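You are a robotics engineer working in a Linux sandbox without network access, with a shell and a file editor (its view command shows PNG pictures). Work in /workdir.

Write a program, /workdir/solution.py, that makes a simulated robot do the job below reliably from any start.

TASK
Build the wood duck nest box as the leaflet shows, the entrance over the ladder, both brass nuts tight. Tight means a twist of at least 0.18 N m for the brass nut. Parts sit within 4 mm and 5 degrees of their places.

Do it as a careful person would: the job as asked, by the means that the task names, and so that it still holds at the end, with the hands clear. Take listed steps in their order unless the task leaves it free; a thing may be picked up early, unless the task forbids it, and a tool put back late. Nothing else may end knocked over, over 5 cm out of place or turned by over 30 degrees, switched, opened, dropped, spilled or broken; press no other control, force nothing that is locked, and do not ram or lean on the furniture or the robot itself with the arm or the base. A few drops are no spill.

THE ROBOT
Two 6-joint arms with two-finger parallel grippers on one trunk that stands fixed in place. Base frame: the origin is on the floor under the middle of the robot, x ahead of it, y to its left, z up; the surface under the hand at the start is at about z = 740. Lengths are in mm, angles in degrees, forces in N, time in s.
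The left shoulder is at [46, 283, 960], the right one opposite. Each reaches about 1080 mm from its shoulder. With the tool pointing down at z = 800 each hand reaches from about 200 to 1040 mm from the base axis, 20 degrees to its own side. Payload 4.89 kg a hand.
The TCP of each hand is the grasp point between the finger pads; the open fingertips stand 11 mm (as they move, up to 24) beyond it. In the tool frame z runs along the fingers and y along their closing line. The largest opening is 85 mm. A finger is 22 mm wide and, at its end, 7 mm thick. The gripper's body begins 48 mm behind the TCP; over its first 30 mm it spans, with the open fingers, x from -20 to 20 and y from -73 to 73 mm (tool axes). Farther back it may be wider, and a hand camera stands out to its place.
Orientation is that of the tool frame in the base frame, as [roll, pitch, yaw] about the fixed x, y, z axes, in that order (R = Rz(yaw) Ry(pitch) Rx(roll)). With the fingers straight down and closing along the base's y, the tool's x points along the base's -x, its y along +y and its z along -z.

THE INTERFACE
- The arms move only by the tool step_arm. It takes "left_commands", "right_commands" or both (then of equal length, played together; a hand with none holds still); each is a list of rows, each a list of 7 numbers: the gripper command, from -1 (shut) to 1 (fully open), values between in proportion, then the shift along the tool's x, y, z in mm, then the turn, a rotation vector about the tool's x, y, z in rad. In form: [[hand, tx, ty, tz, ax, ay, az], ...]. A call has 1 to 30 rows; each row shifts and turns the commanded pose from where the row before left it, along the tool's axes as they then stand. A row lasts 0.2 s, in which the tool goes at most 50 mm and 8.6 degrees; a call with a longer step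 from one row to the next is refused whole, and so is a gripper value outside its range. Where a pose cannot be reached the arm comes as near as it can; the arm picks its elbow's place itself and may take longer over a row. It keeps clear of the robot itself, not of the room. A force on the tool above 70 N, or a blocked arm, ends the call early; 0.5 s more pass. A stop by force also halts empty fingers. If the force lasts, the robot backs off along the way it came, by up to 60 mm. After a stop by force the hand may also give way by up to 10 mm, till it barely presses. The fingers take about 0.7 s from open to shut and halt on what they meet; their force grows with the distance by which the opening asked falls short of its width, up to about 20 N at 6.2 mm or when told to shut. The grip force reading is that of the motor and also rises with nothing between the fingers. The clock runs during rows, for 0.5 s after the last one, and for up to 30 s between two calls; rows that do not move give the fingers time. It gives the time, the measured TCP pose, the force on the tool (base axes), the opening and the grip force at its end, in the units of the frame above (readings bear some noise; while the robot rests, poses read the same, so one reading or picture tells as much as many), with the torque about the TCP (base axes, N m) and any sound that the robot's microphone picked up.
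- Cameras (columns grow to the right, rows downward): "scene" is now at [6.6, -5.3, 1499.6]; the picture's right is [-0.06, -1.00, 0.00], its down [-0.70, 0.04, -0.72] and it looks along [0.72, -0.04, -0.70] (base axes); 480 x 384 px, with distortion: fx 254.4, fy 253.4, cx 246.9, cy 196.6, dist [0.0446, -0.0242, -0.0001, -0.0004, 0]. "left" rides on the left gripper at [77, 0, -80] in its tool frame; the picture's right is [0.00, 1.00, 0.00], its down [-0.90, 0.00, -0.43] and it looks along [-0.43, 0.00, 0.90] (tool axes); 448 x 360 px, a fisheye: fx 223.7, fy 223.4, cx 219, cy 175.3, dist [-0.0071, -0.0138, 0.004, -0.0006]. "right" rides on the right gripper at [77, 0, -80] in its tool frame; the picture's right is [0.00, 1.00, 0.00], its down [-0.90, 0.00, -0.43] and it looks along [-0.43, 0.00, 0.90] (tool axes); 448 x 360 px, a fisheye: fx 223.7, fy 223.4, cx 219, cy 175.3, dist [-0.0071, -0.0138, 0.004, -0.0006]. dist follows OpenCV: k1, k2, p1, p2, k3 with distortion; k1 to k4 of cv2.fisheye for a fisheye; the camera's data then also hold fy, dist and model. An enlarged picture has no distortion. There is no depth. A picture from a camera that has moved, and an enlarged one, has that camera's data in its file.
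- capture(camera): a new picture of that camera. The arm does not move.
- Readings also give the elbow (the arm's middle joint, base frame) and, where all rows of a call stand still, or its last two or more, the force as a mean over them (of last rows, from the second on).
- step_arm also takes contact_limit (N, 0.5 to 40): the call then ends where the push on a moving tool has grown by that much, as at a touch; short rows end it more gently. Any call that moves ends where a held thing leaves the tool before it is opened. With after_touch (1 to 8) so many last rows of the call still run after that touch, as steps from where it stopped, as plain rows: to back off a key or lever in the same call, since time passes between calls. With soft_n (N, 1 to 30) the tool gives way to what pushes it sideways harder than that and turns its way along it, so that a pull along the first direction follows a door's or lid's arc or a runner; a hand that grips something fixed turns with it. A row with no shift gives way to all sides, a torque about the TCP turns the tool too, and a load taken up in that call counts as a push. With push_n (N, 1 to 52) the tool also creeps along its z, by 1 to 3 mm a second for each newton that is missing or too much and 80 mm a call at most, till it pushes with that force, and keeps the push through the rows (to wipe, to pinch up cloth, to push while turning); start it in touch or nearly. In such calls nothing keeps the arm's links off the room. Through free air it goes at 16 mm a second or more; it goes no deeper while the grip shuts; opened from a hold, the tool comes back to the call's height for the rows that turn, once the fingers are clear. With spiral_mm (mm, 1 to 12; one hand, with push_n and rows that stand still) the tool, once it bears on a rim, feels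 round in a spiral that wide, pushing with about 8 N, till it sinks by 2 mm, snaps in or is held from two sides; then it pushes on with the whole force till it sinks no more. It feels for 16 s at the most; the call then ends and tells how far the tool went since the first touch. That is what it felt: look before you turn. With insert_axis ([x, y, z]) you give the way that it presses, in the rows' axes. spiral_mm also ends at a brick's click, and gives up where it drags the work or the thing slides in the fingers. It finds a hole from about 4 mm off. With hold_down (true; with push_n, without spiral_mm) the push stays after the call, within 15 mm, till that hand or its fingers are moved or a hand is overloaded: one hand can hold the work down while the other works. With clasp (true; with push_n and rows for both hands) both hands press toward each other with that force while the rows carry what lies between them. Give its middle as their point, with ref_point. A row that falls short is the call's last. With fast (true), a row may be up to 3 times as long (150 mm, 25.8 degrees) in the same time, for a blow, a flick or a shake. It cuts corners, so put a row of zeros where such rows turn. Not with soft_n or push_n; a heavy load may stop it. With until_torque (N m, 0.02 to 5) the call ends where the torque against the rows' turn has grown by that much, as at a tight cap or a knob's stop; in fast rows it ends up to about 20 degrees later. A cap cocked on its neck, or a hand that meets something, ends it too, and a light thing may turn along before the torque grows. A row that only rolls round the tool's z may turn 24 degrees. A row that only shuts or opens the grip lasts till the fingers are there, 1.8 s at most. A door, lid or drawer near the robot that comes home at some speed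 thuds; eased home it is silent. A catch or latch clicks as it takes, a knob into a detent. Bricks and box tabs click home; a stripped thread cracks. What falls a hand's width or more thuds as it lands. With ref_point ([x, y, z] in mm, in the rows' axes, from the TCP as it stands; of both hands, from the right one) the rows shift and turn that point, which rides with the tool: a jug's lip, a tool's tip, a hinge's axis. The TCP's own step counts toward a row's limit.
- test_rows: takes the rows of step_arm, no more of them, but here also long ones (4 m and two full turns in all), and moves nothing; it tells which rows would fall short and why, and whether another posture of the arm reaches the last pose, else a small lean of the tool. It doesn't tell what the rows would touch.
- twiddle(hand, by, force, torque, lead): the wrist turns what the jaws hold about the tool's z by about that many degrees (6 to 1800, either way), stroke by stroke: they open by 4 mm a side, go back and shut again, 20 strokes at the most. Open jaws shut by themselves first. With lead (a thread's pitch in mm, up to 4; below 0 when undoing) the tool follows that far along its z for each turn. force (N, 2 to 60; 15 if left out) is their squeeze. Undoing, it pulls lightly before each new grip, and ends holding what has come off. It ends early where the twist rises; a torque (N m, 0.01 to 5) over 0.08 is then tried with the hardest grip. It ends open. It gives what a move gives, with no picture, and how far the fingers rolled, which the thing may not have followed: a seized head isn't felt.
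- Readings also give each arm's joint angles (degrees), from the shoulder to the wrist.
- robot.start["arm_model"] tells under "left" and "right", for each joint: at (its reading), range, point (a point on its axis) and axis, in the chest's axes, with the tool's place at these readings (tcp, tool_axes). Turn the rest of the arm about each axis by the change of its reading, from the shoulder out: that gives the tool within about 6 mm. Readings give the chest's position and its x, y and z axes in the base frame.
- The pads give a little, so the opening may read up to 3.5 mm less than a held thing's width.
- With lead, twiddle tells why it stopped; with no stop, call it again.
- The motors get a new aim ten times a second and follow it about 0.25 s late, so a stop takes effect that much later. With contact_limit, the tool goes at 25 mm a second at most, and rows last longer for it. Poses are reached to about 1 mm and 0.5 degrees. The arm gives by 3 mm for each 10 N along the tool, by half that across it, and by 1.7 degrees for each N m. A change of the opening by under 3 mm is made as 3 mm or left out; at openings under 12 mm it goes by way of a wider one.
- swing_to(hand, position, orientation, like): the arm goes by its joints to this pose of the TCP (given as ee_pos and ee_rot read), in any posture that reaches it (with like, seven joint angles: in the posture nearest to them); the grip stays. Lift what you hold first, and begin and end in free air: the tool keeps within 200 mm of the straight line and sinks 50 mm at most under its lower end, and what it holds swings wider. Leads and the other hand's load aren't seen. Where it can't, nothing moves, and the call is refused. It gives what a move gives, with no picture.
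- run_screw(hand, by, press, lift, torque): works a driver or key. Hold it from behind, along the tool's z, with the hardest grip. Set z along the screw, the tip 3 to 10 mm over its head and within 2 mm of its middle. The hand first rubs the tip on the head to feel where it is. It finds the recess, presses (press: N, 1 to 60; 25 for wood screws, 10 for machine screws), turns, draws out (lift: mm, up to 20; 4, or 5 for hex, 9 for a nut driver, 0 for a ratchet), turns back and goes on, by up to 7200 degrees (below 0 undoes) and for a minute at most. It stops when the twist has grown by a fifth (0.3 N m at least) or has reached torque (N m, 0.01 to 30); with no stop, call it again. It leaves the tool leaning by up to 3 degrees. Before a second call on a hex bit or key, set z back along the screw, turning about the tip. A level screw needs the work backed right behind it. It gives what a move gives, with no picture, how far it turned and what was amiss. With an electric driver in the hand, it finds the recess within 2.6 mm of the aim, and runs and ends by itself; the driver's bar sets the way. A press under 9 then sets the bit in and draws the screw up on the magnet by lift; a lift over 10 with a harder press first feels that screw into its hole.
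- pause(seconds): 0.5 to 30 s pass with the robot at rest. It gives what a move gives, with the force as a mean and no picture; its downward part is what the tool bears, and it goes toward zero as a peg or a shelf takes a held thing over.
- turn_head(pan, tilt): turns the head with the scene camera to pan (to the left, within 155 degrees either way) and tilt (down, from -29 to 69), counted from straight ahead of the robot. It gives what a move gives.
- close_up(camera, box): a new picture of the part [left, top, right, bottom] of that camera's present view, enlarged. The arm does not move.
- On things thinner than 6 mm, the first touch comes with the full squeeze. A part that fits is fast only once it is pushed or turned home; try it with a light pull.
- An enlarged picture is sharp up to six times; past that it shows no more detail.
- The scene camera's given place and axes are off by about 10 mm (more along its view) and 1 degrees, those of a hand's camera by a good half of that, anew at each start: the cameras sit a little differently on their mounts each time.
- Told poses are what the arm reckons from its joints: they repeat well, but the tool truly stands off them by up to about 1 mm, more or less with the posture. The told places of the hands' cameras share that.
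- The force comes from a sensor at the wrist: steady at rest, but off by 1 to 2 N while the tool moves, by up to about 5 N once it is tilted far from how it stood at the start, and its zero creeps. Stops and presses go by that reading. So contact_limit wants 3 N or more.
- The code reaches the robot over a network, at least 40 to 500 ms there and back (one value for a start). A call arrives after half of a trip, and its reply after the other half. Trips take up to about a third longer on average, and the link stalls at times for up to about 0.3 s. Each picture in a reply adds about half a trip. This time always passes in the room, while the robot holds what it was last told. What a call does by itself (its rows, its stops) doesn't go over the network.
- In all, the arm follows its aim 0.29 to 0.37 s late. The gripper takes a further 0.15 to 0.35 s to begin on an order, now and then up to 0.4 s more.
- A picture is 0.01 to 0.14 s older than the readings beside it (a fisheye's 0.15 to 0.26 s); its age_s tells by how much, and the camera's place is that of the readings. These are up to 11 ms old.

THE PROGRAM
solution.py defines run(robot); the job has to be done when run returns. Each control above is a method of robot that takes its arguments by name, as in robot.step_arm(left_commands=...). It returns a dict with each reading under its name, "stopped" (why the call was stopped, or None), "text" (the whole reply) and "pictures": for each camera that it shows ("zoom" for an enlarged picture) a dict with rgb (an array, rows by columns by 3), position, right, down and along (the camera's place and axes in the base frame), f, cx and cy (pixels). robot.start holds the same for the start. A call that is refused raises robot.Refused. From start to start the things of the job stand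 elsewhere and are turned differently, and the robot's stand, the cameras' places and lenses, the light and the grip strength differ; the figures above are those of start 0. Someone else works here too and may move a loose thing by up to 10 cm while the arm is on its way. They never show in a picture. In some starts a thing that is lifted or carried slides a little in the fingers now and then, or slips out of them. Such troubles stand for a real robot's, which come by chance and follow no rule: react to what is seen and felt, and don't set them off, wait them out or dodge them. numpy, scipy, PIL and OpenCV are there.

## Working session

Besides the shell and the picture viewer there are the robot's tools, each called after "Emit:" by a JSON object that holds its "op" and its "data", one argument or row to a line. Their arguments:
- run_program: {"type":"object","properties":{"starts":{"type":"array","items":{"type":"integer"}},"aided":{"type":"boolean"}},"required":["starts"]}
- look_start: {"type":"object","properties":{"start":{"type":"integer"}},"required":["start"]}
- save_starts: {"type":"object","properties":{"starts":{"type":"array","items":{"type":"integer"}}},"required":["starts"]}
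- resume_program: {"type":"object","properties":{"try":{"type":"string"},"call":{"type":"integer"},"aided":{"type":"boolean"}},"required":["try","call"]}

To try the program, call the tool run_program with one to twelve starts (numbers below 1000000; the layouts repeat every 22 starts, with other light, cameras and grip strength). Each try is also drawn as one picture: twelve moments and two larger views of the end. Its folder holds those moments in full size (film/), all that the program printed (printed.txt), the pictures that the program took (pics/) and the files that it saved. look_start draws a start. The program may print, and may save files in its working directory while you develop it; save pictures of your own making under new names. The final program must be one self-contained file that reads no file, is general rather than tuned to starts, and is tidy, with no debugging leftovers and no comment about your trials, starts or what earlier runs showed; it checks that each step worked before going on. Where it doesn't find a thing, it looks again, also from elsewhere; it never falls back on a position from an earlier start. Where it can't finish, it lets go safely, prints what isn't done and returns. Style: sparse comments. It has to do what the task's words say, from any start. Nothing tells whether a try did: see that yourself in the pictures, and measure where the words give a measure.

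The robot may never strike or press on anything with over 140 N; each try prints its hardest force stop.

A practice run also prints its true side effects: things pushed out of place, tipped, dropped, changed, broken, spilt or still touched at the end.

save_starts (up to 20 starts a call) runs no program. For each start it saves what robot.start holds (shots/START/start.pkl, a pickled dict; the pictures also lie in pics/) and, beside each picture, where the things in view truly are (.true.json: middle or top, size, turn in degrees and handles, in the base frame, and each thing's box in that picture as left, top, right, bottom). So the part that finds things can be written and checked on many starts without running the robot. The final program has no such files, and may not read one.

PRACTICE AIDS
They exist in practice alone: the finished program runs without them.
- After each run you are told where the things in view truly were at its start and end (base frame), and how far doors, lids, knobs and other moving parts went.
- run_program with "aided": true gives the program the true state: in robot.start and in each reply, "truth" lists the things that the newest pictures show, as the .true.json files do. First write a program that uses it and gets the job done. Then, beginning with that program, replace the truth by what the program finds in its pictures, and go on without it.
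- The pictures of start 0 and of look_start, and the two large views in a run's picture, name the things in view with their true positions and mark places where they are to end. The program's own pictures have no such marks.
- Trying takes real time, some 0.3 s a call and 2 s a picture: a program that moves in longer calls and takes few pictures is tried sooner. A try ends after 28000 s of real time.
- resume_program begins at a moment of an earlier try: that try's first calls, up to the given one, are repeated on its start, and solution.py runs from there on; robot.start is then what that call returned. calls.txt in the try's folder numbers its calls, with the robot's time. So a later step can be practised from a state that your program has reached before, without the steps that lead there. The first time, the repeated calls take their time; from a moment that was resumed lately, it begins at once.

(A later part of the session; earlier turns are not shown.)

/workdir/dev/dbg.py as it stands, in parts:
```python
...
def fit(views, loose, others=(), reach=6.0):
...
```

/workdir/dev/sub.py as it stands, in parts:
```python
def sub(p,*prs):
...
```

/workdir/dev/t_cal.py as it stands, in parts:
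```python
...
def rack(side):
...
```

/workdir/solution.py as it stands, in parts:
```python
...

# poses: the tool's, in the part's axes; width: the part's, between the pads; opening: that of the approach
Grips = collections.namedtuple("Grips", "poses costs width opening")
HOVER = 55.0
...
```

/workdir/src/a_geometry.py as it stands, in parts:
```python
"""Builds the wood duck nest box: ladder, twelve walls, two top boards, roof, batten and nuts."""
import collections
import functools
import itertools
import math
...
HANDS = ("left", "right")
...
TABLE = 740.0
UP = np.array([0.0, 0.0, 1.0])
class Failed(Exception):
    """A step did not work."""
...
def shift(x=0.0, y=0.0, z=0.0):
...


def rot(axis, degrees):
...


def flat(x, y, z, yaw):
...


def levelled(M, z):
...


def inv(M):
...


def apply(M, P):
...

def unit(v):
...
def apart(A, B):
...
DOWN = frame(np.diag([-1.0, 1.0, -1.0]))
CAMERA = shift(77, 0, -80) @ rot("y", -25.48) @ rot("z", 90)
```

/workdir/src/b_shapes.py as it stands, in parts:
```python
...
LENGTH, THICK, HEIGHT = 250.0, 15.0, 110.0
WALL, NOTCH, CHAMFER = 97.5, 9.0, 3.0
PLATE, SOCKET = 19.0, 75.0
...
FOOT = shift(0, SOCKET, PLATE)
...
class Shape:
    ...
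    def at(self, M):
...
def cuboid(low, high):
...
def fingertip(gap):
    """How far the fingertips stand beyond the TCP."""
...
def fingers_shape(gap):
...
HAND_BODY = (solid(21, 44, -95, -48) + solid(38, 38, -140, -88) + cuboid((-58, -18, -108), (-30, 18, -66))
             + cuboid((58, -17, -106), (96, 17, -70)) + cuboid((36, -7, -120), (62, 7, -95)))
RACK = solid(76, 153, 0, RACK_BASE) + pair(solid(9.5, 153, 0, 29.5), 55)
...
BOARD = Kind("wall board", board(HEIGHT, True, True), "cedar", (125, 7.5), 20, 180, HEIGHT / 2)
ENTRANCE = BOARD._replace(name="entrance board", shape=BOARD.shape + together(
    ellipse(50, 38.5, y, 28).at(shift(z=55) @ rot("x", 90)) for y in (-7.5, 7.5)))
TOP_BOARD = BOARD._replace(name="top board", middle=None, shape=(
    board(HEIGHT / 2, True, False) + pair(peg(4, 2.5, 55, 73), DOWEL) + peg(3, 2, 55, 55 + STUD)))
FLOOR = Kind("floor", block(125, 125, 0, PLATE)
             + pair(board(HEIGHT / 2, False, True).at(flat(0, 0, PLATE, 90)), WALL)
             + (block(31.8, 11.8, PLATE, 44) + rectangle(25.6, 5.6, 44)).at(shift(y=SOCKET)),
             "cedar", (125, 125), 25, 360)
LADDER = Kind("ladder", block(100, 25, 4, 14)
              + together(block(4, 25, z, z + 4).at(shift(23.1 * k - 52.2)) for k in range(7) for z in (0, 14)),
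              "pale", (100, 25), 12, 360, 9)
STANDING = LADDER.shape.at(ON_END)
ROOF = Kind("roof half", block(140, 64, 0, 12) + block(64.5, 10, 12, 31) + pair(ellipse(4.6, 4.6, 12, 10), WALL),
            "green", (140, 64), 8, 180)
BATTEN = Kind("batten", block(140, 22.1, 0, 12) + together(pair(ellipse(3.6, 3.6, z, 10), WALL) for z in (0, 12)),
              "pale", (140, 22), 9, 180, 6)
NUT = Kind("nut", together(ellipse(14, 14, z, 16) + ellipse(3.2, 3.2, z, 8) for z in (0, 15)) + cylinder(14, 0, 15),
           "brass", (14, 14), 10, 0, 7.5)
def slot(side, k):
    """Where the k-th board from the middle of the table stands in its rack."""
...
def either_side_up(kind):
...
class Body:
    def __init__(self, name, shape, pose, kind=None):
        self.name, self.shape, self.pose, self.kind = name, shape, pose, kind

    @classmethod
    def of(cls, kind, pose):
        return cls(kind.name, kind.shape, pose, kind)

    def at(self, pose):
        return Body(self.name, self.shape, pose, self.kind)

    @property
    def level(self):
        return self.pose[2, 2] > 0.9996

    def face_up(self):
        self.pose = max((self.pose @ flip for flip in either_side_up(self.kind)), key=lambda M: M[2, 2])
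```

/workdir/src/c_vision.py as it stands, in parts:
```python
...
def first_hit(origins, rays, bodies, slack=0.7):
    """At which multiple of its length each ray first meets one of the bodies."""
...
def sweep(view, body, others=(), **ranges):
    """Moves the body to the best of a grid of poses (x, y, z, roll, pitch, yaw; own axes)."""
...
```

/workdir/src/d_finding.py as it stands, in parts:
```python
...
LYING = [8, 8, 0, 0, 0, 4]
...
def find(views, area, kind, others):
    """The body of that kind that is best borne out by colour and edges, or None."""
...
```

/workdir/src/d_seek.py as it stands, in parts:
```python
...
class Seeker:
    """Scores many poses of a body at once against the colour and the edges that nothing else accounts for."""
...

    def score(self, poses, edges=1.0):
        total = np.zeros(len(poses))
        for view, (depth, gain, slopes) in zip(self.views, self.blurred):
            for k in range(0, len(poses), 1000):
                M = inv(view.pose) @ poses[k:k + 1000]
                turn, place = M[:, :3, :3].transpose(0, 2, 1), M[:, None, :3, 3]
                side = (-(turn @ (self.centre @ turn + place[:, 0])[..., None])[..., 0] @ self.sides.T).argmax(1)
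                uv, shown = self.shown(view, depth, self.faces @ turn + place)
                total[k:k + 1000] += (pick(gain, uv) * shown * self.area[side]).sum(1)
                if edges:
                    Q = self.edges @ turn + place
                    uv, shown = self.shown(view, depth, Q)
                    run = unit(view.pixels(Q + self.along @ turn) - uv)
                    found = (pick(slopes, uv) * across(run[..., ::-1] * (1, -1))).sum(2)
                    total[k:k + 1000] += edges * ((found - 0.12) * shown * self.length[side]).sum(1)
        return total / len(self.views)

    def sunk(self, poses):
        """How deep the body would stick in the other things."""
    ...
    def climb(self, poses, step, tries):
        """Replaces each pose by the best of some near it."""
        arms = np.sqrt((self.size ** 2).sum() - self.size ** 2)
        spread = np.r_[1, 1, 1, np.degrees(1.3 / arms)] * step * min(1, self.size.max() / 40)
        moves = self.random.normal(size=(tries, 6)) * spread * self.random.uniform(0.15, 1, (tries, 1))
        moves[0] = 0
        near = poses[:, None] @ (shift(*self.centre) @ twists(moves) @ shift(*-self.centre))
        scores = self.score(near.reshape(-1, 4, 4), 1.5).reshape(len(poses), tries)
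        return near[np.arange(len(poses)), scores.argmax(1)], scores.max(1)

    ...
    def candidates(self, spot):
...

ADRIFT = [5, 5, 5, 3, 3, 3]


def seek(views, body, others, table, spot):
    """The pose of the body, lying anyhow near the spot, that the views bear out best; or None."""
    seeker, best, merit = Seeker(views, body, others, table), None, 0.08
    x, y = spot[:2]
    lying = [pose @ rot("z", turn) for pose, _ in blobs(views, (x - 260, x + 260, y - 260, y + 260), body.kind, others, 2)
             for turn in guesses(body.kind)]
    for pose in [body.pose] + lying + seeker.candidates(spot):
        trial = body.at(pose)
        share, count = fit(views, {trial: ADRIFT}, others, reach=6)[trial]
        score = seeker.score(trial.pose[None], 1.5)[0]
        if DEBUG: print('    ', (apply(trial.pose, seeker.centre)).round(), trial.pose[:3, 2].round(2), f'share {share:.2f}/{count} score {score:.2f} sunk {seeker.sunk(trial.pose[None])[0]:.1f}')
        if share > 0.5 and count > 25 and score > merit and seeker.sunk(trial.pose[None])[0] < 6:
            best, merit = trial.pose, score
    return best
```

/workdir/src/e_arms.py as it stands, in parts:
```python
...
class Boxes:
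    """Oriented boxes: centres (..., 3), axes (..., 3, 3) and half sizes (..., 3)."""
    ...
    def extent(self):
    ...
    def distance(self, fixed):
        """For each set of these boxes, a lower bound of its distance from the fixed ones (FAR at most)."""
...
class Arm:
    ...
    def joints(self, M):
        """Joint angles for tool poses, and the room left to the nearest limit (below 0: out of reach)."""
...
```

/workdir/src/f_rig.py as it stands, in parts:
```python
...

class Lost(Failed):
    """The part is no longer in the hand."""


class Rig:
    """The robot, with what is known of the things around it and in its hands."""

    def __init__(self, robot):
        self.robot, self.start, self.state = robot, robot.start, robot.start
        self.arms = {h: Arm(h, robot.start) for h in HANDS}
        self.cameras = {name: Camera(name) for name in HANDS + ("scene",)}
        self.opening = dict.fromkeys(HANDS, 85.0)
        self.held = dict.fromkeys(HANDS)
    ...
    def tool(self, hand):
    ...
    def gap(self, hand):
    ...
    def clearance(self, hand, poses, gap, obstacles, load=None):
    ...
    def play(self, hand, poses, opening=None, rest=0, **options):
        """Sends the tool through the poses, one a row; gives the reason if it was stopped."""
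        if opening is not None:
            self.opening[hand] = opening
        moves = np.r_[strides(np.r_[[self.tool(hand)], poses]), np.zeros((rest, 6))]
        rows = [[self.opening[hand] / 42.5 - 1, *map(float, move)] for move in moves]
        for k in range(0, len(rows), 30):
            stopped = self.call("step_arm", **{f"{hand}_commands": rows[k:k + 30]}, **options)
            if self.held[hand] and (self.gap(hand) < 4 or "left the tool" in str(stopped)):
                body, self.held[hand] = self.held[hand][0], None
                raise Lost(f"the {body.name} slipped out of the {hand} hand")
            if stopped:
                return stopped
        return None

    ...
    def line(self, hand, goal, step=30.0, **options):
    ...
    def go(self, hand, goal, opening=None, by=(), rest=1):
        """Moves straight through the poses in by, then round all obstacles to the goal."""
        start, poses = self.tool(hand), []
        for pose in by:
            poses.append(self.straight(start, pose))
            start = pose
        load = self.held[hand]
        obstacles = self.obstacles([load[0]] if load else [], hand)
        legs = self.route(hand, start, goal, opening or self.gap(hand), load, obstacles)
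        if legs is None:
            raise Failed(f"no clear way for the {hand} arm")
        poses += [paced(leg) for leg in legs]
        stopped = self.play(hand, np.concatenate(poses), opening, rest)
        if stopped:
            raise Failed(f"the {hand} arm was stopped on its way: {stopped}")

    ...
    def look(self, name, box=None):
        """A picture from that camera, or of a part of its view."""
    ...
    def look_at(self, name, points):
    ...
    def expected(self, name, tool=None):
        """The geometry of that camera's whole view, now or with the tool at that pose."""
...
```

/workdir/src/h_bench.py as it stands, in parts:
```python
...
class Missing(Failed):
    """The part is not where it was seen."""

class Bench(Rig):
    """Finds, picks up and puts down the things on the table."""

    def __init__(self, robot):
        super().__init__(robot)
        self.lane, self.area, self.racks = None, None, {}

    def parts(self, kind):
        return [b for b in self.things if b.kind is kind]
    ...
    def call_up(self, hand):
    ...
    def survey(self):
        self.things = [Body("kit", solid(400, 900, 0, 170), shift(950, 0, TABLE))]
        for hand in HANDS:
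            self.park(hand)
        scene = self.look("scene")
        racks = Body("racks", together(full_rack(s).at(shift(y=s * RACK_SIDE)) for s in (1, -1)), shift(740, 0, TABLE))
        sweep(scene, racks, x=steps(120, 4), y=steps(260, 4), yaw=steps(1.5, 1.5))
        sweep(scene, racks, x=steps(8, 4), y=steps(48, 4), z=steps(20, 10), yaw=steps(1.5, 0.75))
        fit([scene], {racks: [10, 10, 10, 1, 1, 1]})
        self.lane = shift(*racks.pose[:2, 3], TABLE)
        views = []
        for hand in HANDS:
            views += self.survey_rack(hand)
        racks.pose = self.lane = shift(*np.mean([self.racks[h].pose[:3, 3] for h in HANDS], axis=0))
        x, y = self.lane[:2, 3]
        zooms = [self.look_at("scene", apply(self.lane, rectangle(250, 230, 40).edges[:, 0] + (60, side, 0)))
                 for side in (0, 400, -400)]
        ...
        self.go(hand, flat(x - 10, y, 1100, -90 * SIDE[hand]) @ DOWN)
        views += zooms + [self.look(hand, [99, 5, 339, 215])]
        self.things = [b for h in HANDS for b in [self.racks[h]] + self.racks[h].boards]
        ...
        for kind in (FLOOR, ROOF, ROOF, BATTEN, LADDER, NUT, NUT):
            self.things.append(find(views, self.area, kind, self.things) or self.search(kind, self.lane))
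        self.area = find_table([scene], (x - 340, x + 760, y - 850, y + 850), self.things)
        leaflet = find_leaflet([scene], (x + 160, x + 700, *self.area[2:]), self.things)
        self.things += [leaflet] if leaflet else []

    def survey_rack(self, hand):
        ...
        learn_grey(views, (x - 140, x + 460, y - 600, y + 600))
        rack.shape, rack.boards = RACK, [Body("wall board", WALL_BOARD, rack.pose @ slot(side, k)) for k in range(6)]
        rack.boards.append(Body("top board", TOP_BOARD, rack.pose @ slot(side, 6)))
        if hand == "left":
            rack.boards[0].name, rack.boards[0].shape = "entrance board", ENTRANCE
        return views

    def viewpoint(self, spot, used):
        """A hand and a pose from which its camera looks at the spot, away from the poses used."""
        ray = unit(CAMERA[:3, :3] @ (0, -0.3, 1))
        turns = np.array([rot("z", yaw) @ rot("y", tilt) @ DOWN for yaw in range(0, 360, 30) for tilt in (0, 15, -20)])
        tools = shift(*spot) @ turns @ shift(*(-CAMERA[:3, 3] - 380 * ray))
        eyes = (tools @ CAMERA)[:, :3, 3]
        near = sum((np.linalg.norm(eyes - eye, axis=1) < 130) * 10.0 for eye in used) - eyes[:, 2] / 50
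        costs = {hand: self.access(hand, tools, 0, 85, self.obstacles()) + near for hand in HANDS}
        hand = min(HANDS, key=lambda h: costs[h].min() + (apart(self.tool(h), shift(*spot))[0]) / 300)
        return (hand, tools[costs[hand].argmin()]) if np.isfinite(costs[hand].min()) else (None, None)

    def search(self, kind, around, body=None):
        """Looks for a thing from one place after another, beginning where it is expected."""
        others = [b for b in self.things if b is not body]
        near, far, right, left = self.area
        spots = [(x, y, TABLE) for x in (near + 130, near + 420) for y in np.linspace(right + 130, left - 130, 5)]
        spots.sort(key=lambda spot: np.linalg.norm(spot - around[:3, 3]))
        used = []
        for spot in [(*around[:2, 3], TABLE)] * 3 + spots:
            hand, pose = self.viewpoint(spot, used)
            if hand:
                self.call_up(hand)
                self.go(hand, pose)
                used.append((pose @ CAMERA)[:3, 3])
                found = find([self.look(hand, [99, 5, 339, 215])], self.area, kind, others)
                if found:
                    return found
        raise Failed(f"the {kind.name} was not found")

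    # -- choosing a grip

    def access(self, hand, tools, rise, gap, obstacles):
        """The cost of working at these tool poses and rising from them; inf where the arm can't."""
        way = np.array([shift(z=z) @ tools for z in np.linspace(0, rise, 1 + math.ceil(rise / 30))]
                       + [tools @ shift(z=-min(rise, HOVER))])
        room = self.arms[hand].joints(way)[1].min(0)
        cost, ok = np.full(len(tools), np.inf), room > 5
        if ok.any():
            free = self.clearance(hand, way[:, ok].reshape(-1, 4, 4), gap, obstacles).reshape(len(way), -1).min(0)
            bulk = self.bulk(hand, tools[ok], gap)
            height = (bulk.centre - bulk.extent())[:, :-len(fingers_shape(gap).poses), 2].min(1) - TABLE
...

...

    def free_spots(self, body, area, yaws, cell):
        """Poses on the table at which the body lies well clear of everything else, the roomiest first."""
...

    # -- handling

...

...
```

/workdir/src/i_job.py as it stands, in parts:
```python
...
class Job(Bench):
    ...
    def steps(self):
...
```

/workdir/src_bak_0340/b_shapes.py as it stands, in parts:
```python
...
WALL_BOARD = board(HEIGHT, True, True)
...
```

View /workdir/dev/v/b.png

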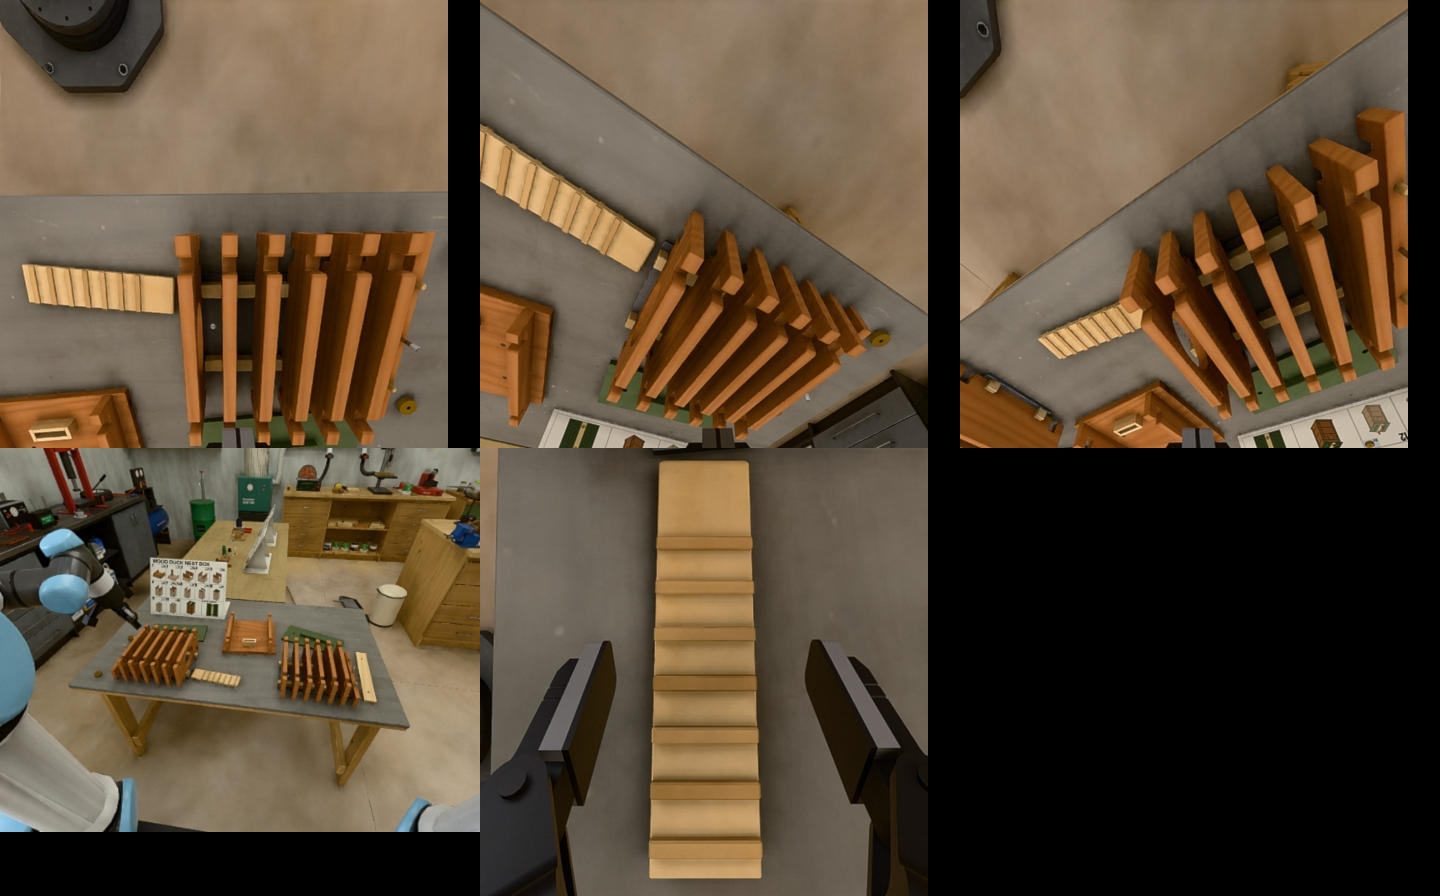

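```bash
cd /workdir/dev; cat > ../src/g_grips.py <<'E'


# ---------------------------------------------------------------- ways to hold the parts

# poses: the tool's, in the part's axes; width: the part's, between the pads; opening: that of the approach
Grips = collections.namedtuple("Grips", "poses costs width opening")
Plan = collections.namedtuple("Plan", "hand grips grip goal")
HOVER = 55.0


def raised(tools, distance):
    """Tool poses drawn up in the plane of the pads."""
    closing, out = tools[..., :3, 1], tools.copy()
    out[..., :3, 3] += distance * unit(UP - closing[..., 2:] * closing)
    return out


def in_sight(grip, marks):
    x, _, z = apply(inv(grip), marks).T
    return ((x > 22) & (x - 77 < 0.29 * (z + 80))).any()


def pinches(shape, width, opening, lowest, spots, tilts, yaws=(0, 180), marks=None, axes=(np.eye(4),), scale=45):
    """Grips at the spots along x of the axes, with the fingertips down to lowest; best with a mark in sight."""
    poses, costs = [], []
    for base, x, yaw, tilt in itertools.product(axes, spots, yaws, tilts):
        lean = math.radians(tilt)
        pose = (base @ flat(x, 0, lowest + 6 * math.cos(lean) + 11 * abs(math.sin(lean)), yaw) @ rot("y", tilt) @ DOWN
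                @ shift(z=6 - fingertip(width)))
        poses.append(pose)
        costs.append((x / scale) ** 2 + (marks is not None and not in_sight(pose, marks)) * 2.0)
    poses = np.array(poses)
    free = Boxes.of(fingers_shape(opening) + HAND_BODY, poses).distance(Boxes.of(shape, np.eye(4))) > 1
    return Grips(poses[free], np.array(costs)[free], width, opening)


def both_ends(x, z):
    return [(-x, 0, z), (x, 0, z)]


def ends_up(z):
    return [shift(z=z) @ rot("y", turn) for turn in (90, -90)]


def edges_up(z):
    return [shift(z=z) @ rot("x", turn) for turn in (90, -90)]


WALL_GRIPS = pinches(BOARD.shape, THICK, 30, HEIGHT - 29, steps(66, 11), steps(42, 7), marks=both_ends(106, HEIGHT))
TOP_GRIPS = pinches(TOP_BOARD.shape, THICK, 30, 35, steps(45, 3), steps(42, 7), marks=both_ends(106, 55))
LADDER_GRIPS = pinches(LADDER.shape, 50, 66, 2.5, steps(75, 15), steps(60, 5), marks=[(-100, 0, 9)])
PLUMB_GRIPS = pinches(STANDING.at(FOOT), 18, 64, 176, [0], steps(30, 10), axes=[FOOT])
ROOF_GRIPS = pinches(ROOF.shape, 20, 38, 14.5, steps(40, 10), steps(42, 7), marks=both_ends(WALL + 6, 12))
BATTEN_GRIPS = pinches(BATTEN.shape, 44, 60, 2, steps(40, 10), steps(35, 7), marks=both_ends(WALL + 6, 12))
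NUT_GRIPS = pinches(NUT.shape, 28, 42, 2, [0], steps(50, 5), range(0, 360, 15))
UPRIGHT_GRIPS = pinches(NUT.shape, 28, 46, 2, [0], [0], range(0, 360, 15))
FLOOR_GRIPS = pinches(FLOOR.shape, THICK, 34, 22, steps(60, 20), steps(45, 15),
                      axes=[flat(x, 0, PLATE, 90) for x in (-WALL, WALL)])

# For parts that have fallen: a board by a corner tab, its stud or an end, a slat by its faces.
ASKEW = (-65, -55, -45, -35, 35, 45, 55, 65)
TAB = LENGTH / 2 - WALL - NOTCH
TAB_GRIPS = pinches(BOARD.shape, TAB, 24, HEIGHT - 25, steps(7, 3.5), ASKEW, scale=7, axes=[
    flip @ flat(side * (LENGTH - TAB) / 2, 0, 0, 90) for side in (1, -1) for flip in either_side_up(BOARD)])
STUD_GRIPS = pinches(TOP_BOARD.shape, 6, 22, 60, steps(7, 3.5), ASKEW, scale=7, axes=[rot("z", 90)])
END_GRIPS = pinches(BOARD.shape, THICK, 30, 88, steps(15, 15), ASKEW, axes=ends_up(HEIGHT / 2))
TOP_END_GRIPS = pinches(TOP_BOARD.shape, THICK, 30, 92, steps(10, 10), ASKEW, axes=ends_up(40))
HOLDS = {
    BOARD.name: [WALL_GRIPS, TAB_GRIPS, END_GRIPS],
    ENTRANCE.name: [WALL_GRIPS, TAB_GRIPS, END_GRIPS],
    TOP_BOARD.name: [TOP_GRIPS, STUD_GRIPS, TOP_END_GRIPS],
    LADDER.name: [LADDER_GRIPS],
    ROOF.name: [ROOF_GRIPS],
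    BATTEN.name: [BATTEN_GRIPS],
    NUT.name: [NUT_GRIPS],
}
E
python - <<'E'
from sub import sub
sub('g_grips.py',('''def edges_up(z):
    return [shift(z=z) @ rot("x", turn) for turn in (90, -90)]


''',''),('its stud or an end, a slat by its faces.','its stud or an end.'))
s=open('../src/d_seek.py').read()
s=s[:s.index('ADRIFT')]+'''ADRIFT = [5, 5, 5, 3, 3, 3]


def seek(views, body, others, area, spot):
    """Moves the body to the pose near the spot, in any attitude, that the views bear out; tells if there is one."""
    near, far, right, left = area
    table = Body("table", cuboid((near, right, -60), (far, left, 0)), shift(z=TABLE))
    seeker, lying = Seeker(views, body, others, table), find(views, area, body.kind, others)
    best, merit = None, 0.1
    for pose in [body.pose] + ([lying.pose] if lying else []) + seeker.candidates(spot):
        trial = body.at(pose)
        share, count = fit(views, {trial: ADRIFT}, others, reach=6)[trial]
        trial.face_up()
        if trial.pose[2, 2] > 0.998 and abs(trial.pose[2, 3] - TABLE) < 4:
            trial.pose = levelled(trial.pose, TABLE)
            share, count = fit(views, {trial: LYING}, others, reach=3)[trial]
        score = seeker.score(trial.pose[None])[0]
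        if DEBUG: print('    ', (apply(trial.pose, seeker.centre)).round(), trial.pose[:3, 2].round(2), f'share {share:.2f}/{count} score {score:.2f} sunk {seeker.sunk(trial.pose[None])[0]:.1f}')
        if share > 0.58 and count > 20 and score > merit and seeker.sunk(trial.pose[None])[0] < 11:
            best, merit = trial.pose, score
    if best is not None:
        body.pose = best
    return best is not None
'''
s=s.replace('edges=1.0','edges=1.5').replace('4, 4), 1.5)','4, 4))')
open('../src/d_seek.py','w').write(s)
sub('b_shapes.py',('''    @property
    def level(self):
        return self.pose[2, 2] > 0.9996
''','''    @property
    def level(self):
        return self.pose[2, 2] > 1 - 1e-8
'''))
sub('f_rig.py',('''            if self.held[hand] and (self.gap(hand) < 4 or "left the tool" in str(stopped)):
                body, self.held[hand] = self.held[hand][0], None
''','''            if self.held[hand] and (self.gap(hand) < 1.5 or "left the tool" in str(stopped)):
                (body, grip), self.held[hand] = self.held[hand], None
                row = np.linalg.norm(np.array(poses)[:, :3, 3] - self.tool(hand)[:3, 3], axis=1).argmin()
                body.pose = poses[max(row - LATE, 0)] @ inv(grip)
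'''),('''class Lost(Failed):''','''LATE = 4  # rows from a slip till it is felt
WIDE, WHOLE = [99, 5, 339, 215], [94, 10, 344, 260]


class Lost(Failed):'''))

s=open('../src/h_bench.py').read()
i,j=s.index('    def viewpoint('),s.index('    # -- choosing a grip')
s=s[:i]+'''    def viewpoint(self, spot, used):
        """A hand and a pose from which its camera sees the spot, away from the places used; or None."""
        ray = unit(CAMERA[:3, :3] @ (0, -0.3, 1))
        turns = [rot("z", yaw) @ rot("y", tilt) @ DOWN for yaw in range(0, 360, 30) for tilt in (0, 15, 35, -20, -45)]
        tools = np.array([shift(*spot) @ turn @ shift(*(-CAMERA[:3, 3] - away * ray))
                          for turn in turns for away in (380, 290)])
        eyes = (tools @ CAMERA)[:, :3, 3]
        worse = (sum((np.linalg.norm(eyes - eye, axis=1) < 150) * 10.0 for eye in used) - eyes[:, 2] / 50
                 + (first_hit(eyes, spot - eyes, self.things) < 0.75) * 12.0)
        costs = {hand: self.access(hand, tools, 0, 85, self.obstacles(), 25) + worse for hand in HANDS}
        hand = min(HANDS, key=lambda h: costs[h].min() + (apart(self.tool(h), shift(*spot))[0]) / 300)
        return (hand, tools[costs[hand].argmin()]) if np.isfinite(costs[hand].min()) else None

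    def look_round(self, spot, used):
        views = []
        for _ in range(3):
            chosen = self.viewpoint(spot, used)
            if chosen:
                hand, pose = chosen
                used.append((pose @ CAMERA)[:3, 3])
                self.call_up(hand)
                with contextlib.suppress(NoWay):
                    self.go(hand, pose)
                    views.append(self.look(hand, WIDE))
        return views

    def search(self, body, around):
        """Looks for the body in one place after another, beginning where it is expected."""
        others = [b for b in self.things if b is not body]
        near, far, right, left = self.area
        spots = [(x, y) for x in (near + 150, near + 430) for y in np.linspace(right + 150, left - 150, 4)]
        spots.sort(key=lambda spot: np.linalg.norm(spot - around[:2, 3]))
        used = []
        for x, y in [around[:2, 3]] * 2 + spots:
            ground = 2000 - min(first_hit(np.array([x, y, 2000]), -UP[None], others)[0], 2000 - TABLE)
            spot = np.array([x, y, ground + 20])
            views = self.look_round(spot, used)
            if views and seek(views, body, others, self.area, spot):
                return body
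        raise NotFound(f"the {body.name} was not found")

'''+s[j:]
i,j=s.index('    def access('),s.index('    def free_spots(')
s=s[:i]+'''    def access(self, hand, tools, rise, gap, obstacles, margin=2.5):
        """The cost of working at these tool poses and rising from them; inf where the arm can't."""
        way = np.array([raised(tools, z) for z in np.linspace(0, rise, 1 + math.ceil(rise / 30))]
                       + [tools @ shift(z=-min(rise, HOVER))])
        room = self.arms[hand].joints(way)[1].min(0)
        cost, ok = np.full(len(tools), np.inf), (room > 5) & (tools[:, 2, 2] < -0.25)
        if ok.any():
            free = self.clearance(hand, way[:, ok].reshape(-1, 4, 4), gap, obstacles).reshape(len(way), -1).min(0)
            bulk, fingers = self.bulk(hand, tools[ok], gap), len(fingers_shape(gap).poses)
            height = (bulk.centre - bulk.extent())[..., 2] - TABLE
            free = np.minimum(free, height[:, :-fingers].min(1) - 5) * (height.min(1) > 0)
            cost[ok] = np.where(free > margin, 12 / room[ok] + 12 / np.maximum(free, 1), np.inf)
        return cost + 2.5 * (1 + tools[:, 2, 2])

    def plans(self, body, grips, goals, lift=HOVER, drop=HOVER, most=None):
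        """For each goal that the body can be carried to, the cost and the best plan."""
        obstacles, goals = self.obstacles([body, self.table]), np.array(goals)
        best = [(np.inf, None)] * len(goals)
        for hand in HANDS:
            costs = grips.costs + self.access(hand, body.pose @ grips.poses, lift, grips.opening, obstacles)
            usable = np.argsort(costs)[:np.isfinite(costs).sum()]
            usable = usable[::math.ceil(len(usable) / most) or 1] if most else usable
            if len(usable):
                tools = (goals[:, None] @ grips.poses[usable]).reshape(-1, 4, 4)
                total = costs[usable] + self.access(hand, tools, drop, grips.opening, obstacles).reshape(len(goals), -1)
                for k, row in enumerate(total):
                    if row.min() < best[k][0]:
                        best[k] = row.min(), Plan(hand, grips, grips.poses[usable[row.argmin()]], goals[k])
        return [option for option in best if option[1]]

    def plan(self, body, grips, goals, lift=HOVER, drop=HOVER):
        """The best way to carry the body to one of the goals, or None."""
        return min(self.plans(body, grips, goals, lift, drop), key=lambda option: option[0], default=(0, None))[1]

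'''+s[j:]
i=s.index('    # -- handling')
s=s[:i]+'''    def places(self, body):
        """Free places for the body on the near part of the table, with its turns and either side up."""
        spots = self.free_spots(body, (self.area[0], 1000, *self.area[2:]), range(0, body.kind.period or 30, 30), 40)
        return [spot @ rot("z", turn) @ flip for spot in spots[::len(spots) // 150 + 1]
                for turn in range(0, 360, body.kind.period or 90) for flip in either_side_up(body.kind)]

    # -- handling

    def confirm(self, hand, body):
        """Measures the body from where the hand stands."""
        view, start = self.look_at(hand, apply(body.pose, body.shape.edges.reshape(-1, 3))), body.pose
        spread = [3, 3, 0, 0, 0, 1.5 * (body.kind is not NUT)] if body.level else [1, 1, 1, 0.5, 0.5, 0.5]
        share, count = fit([view], {body: spread}, self.things, reach=4)[body]
        if share < (0.36 if body.kind is FLOOR else 0.55) or count < 12:
            body.pose = start
            raise Missing(f"the {body.name} is not where it was")

    def take(self, body, plan):
        hand, grips = plan.hand, plan.grips
        self.call_up(hand)
        self.go(hand, raised(body.pose @ plan.grip, HOVER), grips.opening)
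        self.confirm(hand, body)
        target = body.pose @ plan.grip
        self.line(hand, raised(target, HOVER - 22), 15)
        self.line(hand, target, 10, rest=1, contact_limit=6)
        if self.tool(hand)[2, 3] > target[2, 3] + 3 or abs(self.grip(hand, 0) - grips.width + 1) > 3.5:
            self.grip(hand, grips.opening)
            self.line(hand, raised(self.tool(hand), HOVER))
            raise Missing(f"the {hand} hand missed the {body.name}")
        grip = inv(body.pose) @ self.tool(hand)
        grip[:3, 3] += grip[:3, 1] * ((plan.grip[:3, 3] - grip[:3, 3]) @ grip[:3, 1])
        self.held[hand], self.ajar[hand] = (body, grip), grips.opening

    def measure(self, hand):
        """Measures how the part lies in the fingers, where it may have slid or turned; gives the view."""
        (body, grip), view, tool = self.held[hand], self.look(hand, WHOLE), self.tool(hand)
        others, merit = [b for b in self.things if b is not body], 0.3
        held = Body(body.name, body.shape.at(inv(grip)), tool)
        slid = dict(x=steps(14, 2), z=steps(18, 2), pitch=steps(12, 2))
        swung = dict(roll=steps(14, 2), pitch=steps(36, 3), yaw=steps(14, 2))
        for ranges in ({}, slid, swung):
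            held.pose = tool
            if ranges:
                sweep(view, held, others, **ranges)
            share = fit([view], {held: [2, 0.7, 2, 0.6, 2, 0.6]}, others, reach=4)[held][0]
            if share > merit:
                body.pose, merit = held.pose @ inv(grip), share + 0.08
            if share > (0.6 if body.kind is NUT else 0.75):
                break
        self.held[hand] = body, inv(body.pose) @ tool
        return view

    def release(self, hand, away=None):
        self.held[hand] = None
        self.grip(hand, self.ajar[hand])
        self.line(hand, self.tool(hand) @ shift(z=-HOVER) if away is None else away, 20, rest=1)

    def set_down(self, hand, goal):
        """Stands or lays the held part at the goal."""
        body = self.held[hand][0]
        unsure = body.kind.colour == "cedar"
        self.line(hand, raised(self.tool(hand), HOVER), 15, rest=1)
        if unsure:
            self.measure(hand)
        self.go(hand, shift(z=35) @ goal @ self.held[hand][1])
        if unsure:
            self.measure(hand)
            self.line(hand, shift(z=15) @ goal @ self.held[hand][1], 10, rest=1)
        self.line(hand, shift(z=-2) @ goal @ self.held[hand][1], 10, contact_limit=4)
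        self.release(hand, raised(self.tool(hand), HOVER))
        body.pose = goal
        body.face_up()
        self.confirm(hand, body)

    def put_down(self, hand):
        """Gets rid of what the hand holds, on a free place of the table."""
        body, grip = self.held[hand]
        if body.kind is FLOOR:
            body.pose = levelled(body.pose, TABLE)
            return self.release(hand)
        goals = np.array(self.places(body)).reshape(-1, 4, 4)
        costs = self.access(hand, goals @ grip, HOVER, self.ajar[hand], self.obstacles([body, self.table]))
        if not np.isfinite(costs).any():
            raise Failed(f"there is no room to put the {body.name} down")
        return self.set_down(hand, goals[costs.argmin()])

    def persist(self, body, action):
        """Does the action; after a mishap frees the hands, finds the body anew and begins again."""
        for _ in range(8):
            rest, mishap = body.pose, None
            try:
                for hand in HANDS:
                    if self.held[hand]:
                        self.put_down(hand)
                return action()
            except NotFound:
                raise
            except Failed as trouble:
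                print(f"{trouble}: trying again")
                mishap = trouble
            if not any(self.held.values()):
                around, body.pose = body.pose, rest if isinstance(mishap, Lost) else body.pose
                self.search(body, around)
        raise NotFound(f"the {body.name} could not be handled")
'''
s=s.replace('''class Bench(Rig):''','''class NotFound(Failed):
    """Trying again is of no use."""


class Bench(Rig):''').replace('''        self.lane, self.area, self.racks = None, None, {}
''','''        self.lane, self.area, self.racks, self.ajar = None, None, {}, {}
''').replace('self.look(hand, [99, 5, 339, 215])','self.look(hand, WIDE)').replace('''            self.things.append(find(views, self.area, kind, self.things) or self.search(kind, self.lane))
''','''            self.things.append(find(views, self.area, kind, self.things)
                               or self.search(Body.of(kind, self.lane), self.lane))
''').replace('''        rack.shape, rack.boards = RACK, [Body("wall board", WALL_BOARD, rack.pose @ slot(side, k)) for k in range(6)]
        rack.boards.append(Body("top board", TOP_BOARD, rack.pose @ slot(side, 6)))
        if hand == "left":
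            rack.boards[0].name, rack.boards[0].shape = "entrance board", ENTRANCE
''','''        kinds = [ENTRANCE if hand == "left" else BOARD] + [BOARD] * 5 + [TOP_BOARD]
        rack.shape, rack.boards = RACK, [Body.of(kind, rack.pose @ slot(side, k)) for k, kind in enumerate(kinds)]
''').replace('NotFound','GiveUp')
open('../src/h_bench.py','w').write(s)
sub('a_geometry.py',('import collections\n','import collections\nimport contextlib\n'))
sub('f_rig.py',('raise Failed(f"no clear way','raise NoWay(f"no clear way'),('''class Rig:''','''class NoWay(Failed):
    """The arm can't get there without touching something."""


class Rig:'''))
E
cat > ../src/i_job.py.new <<'E'
E
rm ../src/i_job.py.new; sed -n '/def survey(/,/def survey_rack/p' ../src/h_bench.py
```

```text
    def survey(self):
        self.things = [Body("kit", solid(400, 900, 0, 170), shift(950, 0, TABLE))]
        for hand in HANDS:
            self.park(hand)
        scene = self.look("scene")
        racks = Body("racks", together(full_rack(s).at(shift(y=s * RACK_SIDE)) for s in (1, -1)), shift(740, 0, TABLE))
        sweep(scene, racks, x=steps(120, 4), y=steps(260, 4), yaw=steps(1.5, 1.5))
        sweep(scene, racks, x=steps(8, 4), y=steps(48, 4), z=steps(20, 10), yaw=steps(1.5, 0.75))
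        fit([scene], {racks: [10, 10, 10, 1, 1, 1]})
        self.lane = shift(*racks.pose[:2, 3], TABLE)
        views = []
        for hand in HANDS:
            views += self.survey_rack(hand)
        racks.pose = self.lane = shift(*np.mean([self.racks[h].pose[:3, 3] for h in HANDS], axis=0))
        x, y = self.lane[:2, 3]
        zooms = [self.look_at("scene", apply(self.lane, rectangle(250, 230, 40).edges[:, 0] + (60, side, 0)))
                 for side in (0, 400, -400)]
        calibrate(zooms, racks, [0.3, 0.3, 0, 0, 0, 0], extent=36)
        learn_grey(zooms, (x - 140, x + 460, y - 600, y + 600))
        hand = HANDS[int(y < 0)]
        self.go(hand, flat(x - 10, y, 1100, -90 * SIDE[hand]) @ DOWN)
        views += zooms + [self.look(hand, WIDE)]
        self.things = [b for h in HANDS for b in [self.racks[h]] + self.racks[h].boards]
        self.area = x - 180, x + 510, y - 660, y + 660
        for kind in (FLOOR, ROOF, ROOF, BATTEN, LADDER, NUT, NUT):
            self.things.append(find(views, self.area, kind, self.things)
                               or self.search(Body.of(kind, self.lane), self.lane))
        self.area = find_table([scene], (x - 340, x + 760, y - 850, y + 850), self.things)
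        leaflet = find_leaflet([scene], (x + 160, x + 700, *self.area[2:]), self.things)
        self.things += [leaflet] if leaflet else []

    def survey_rack(self, hand):
```

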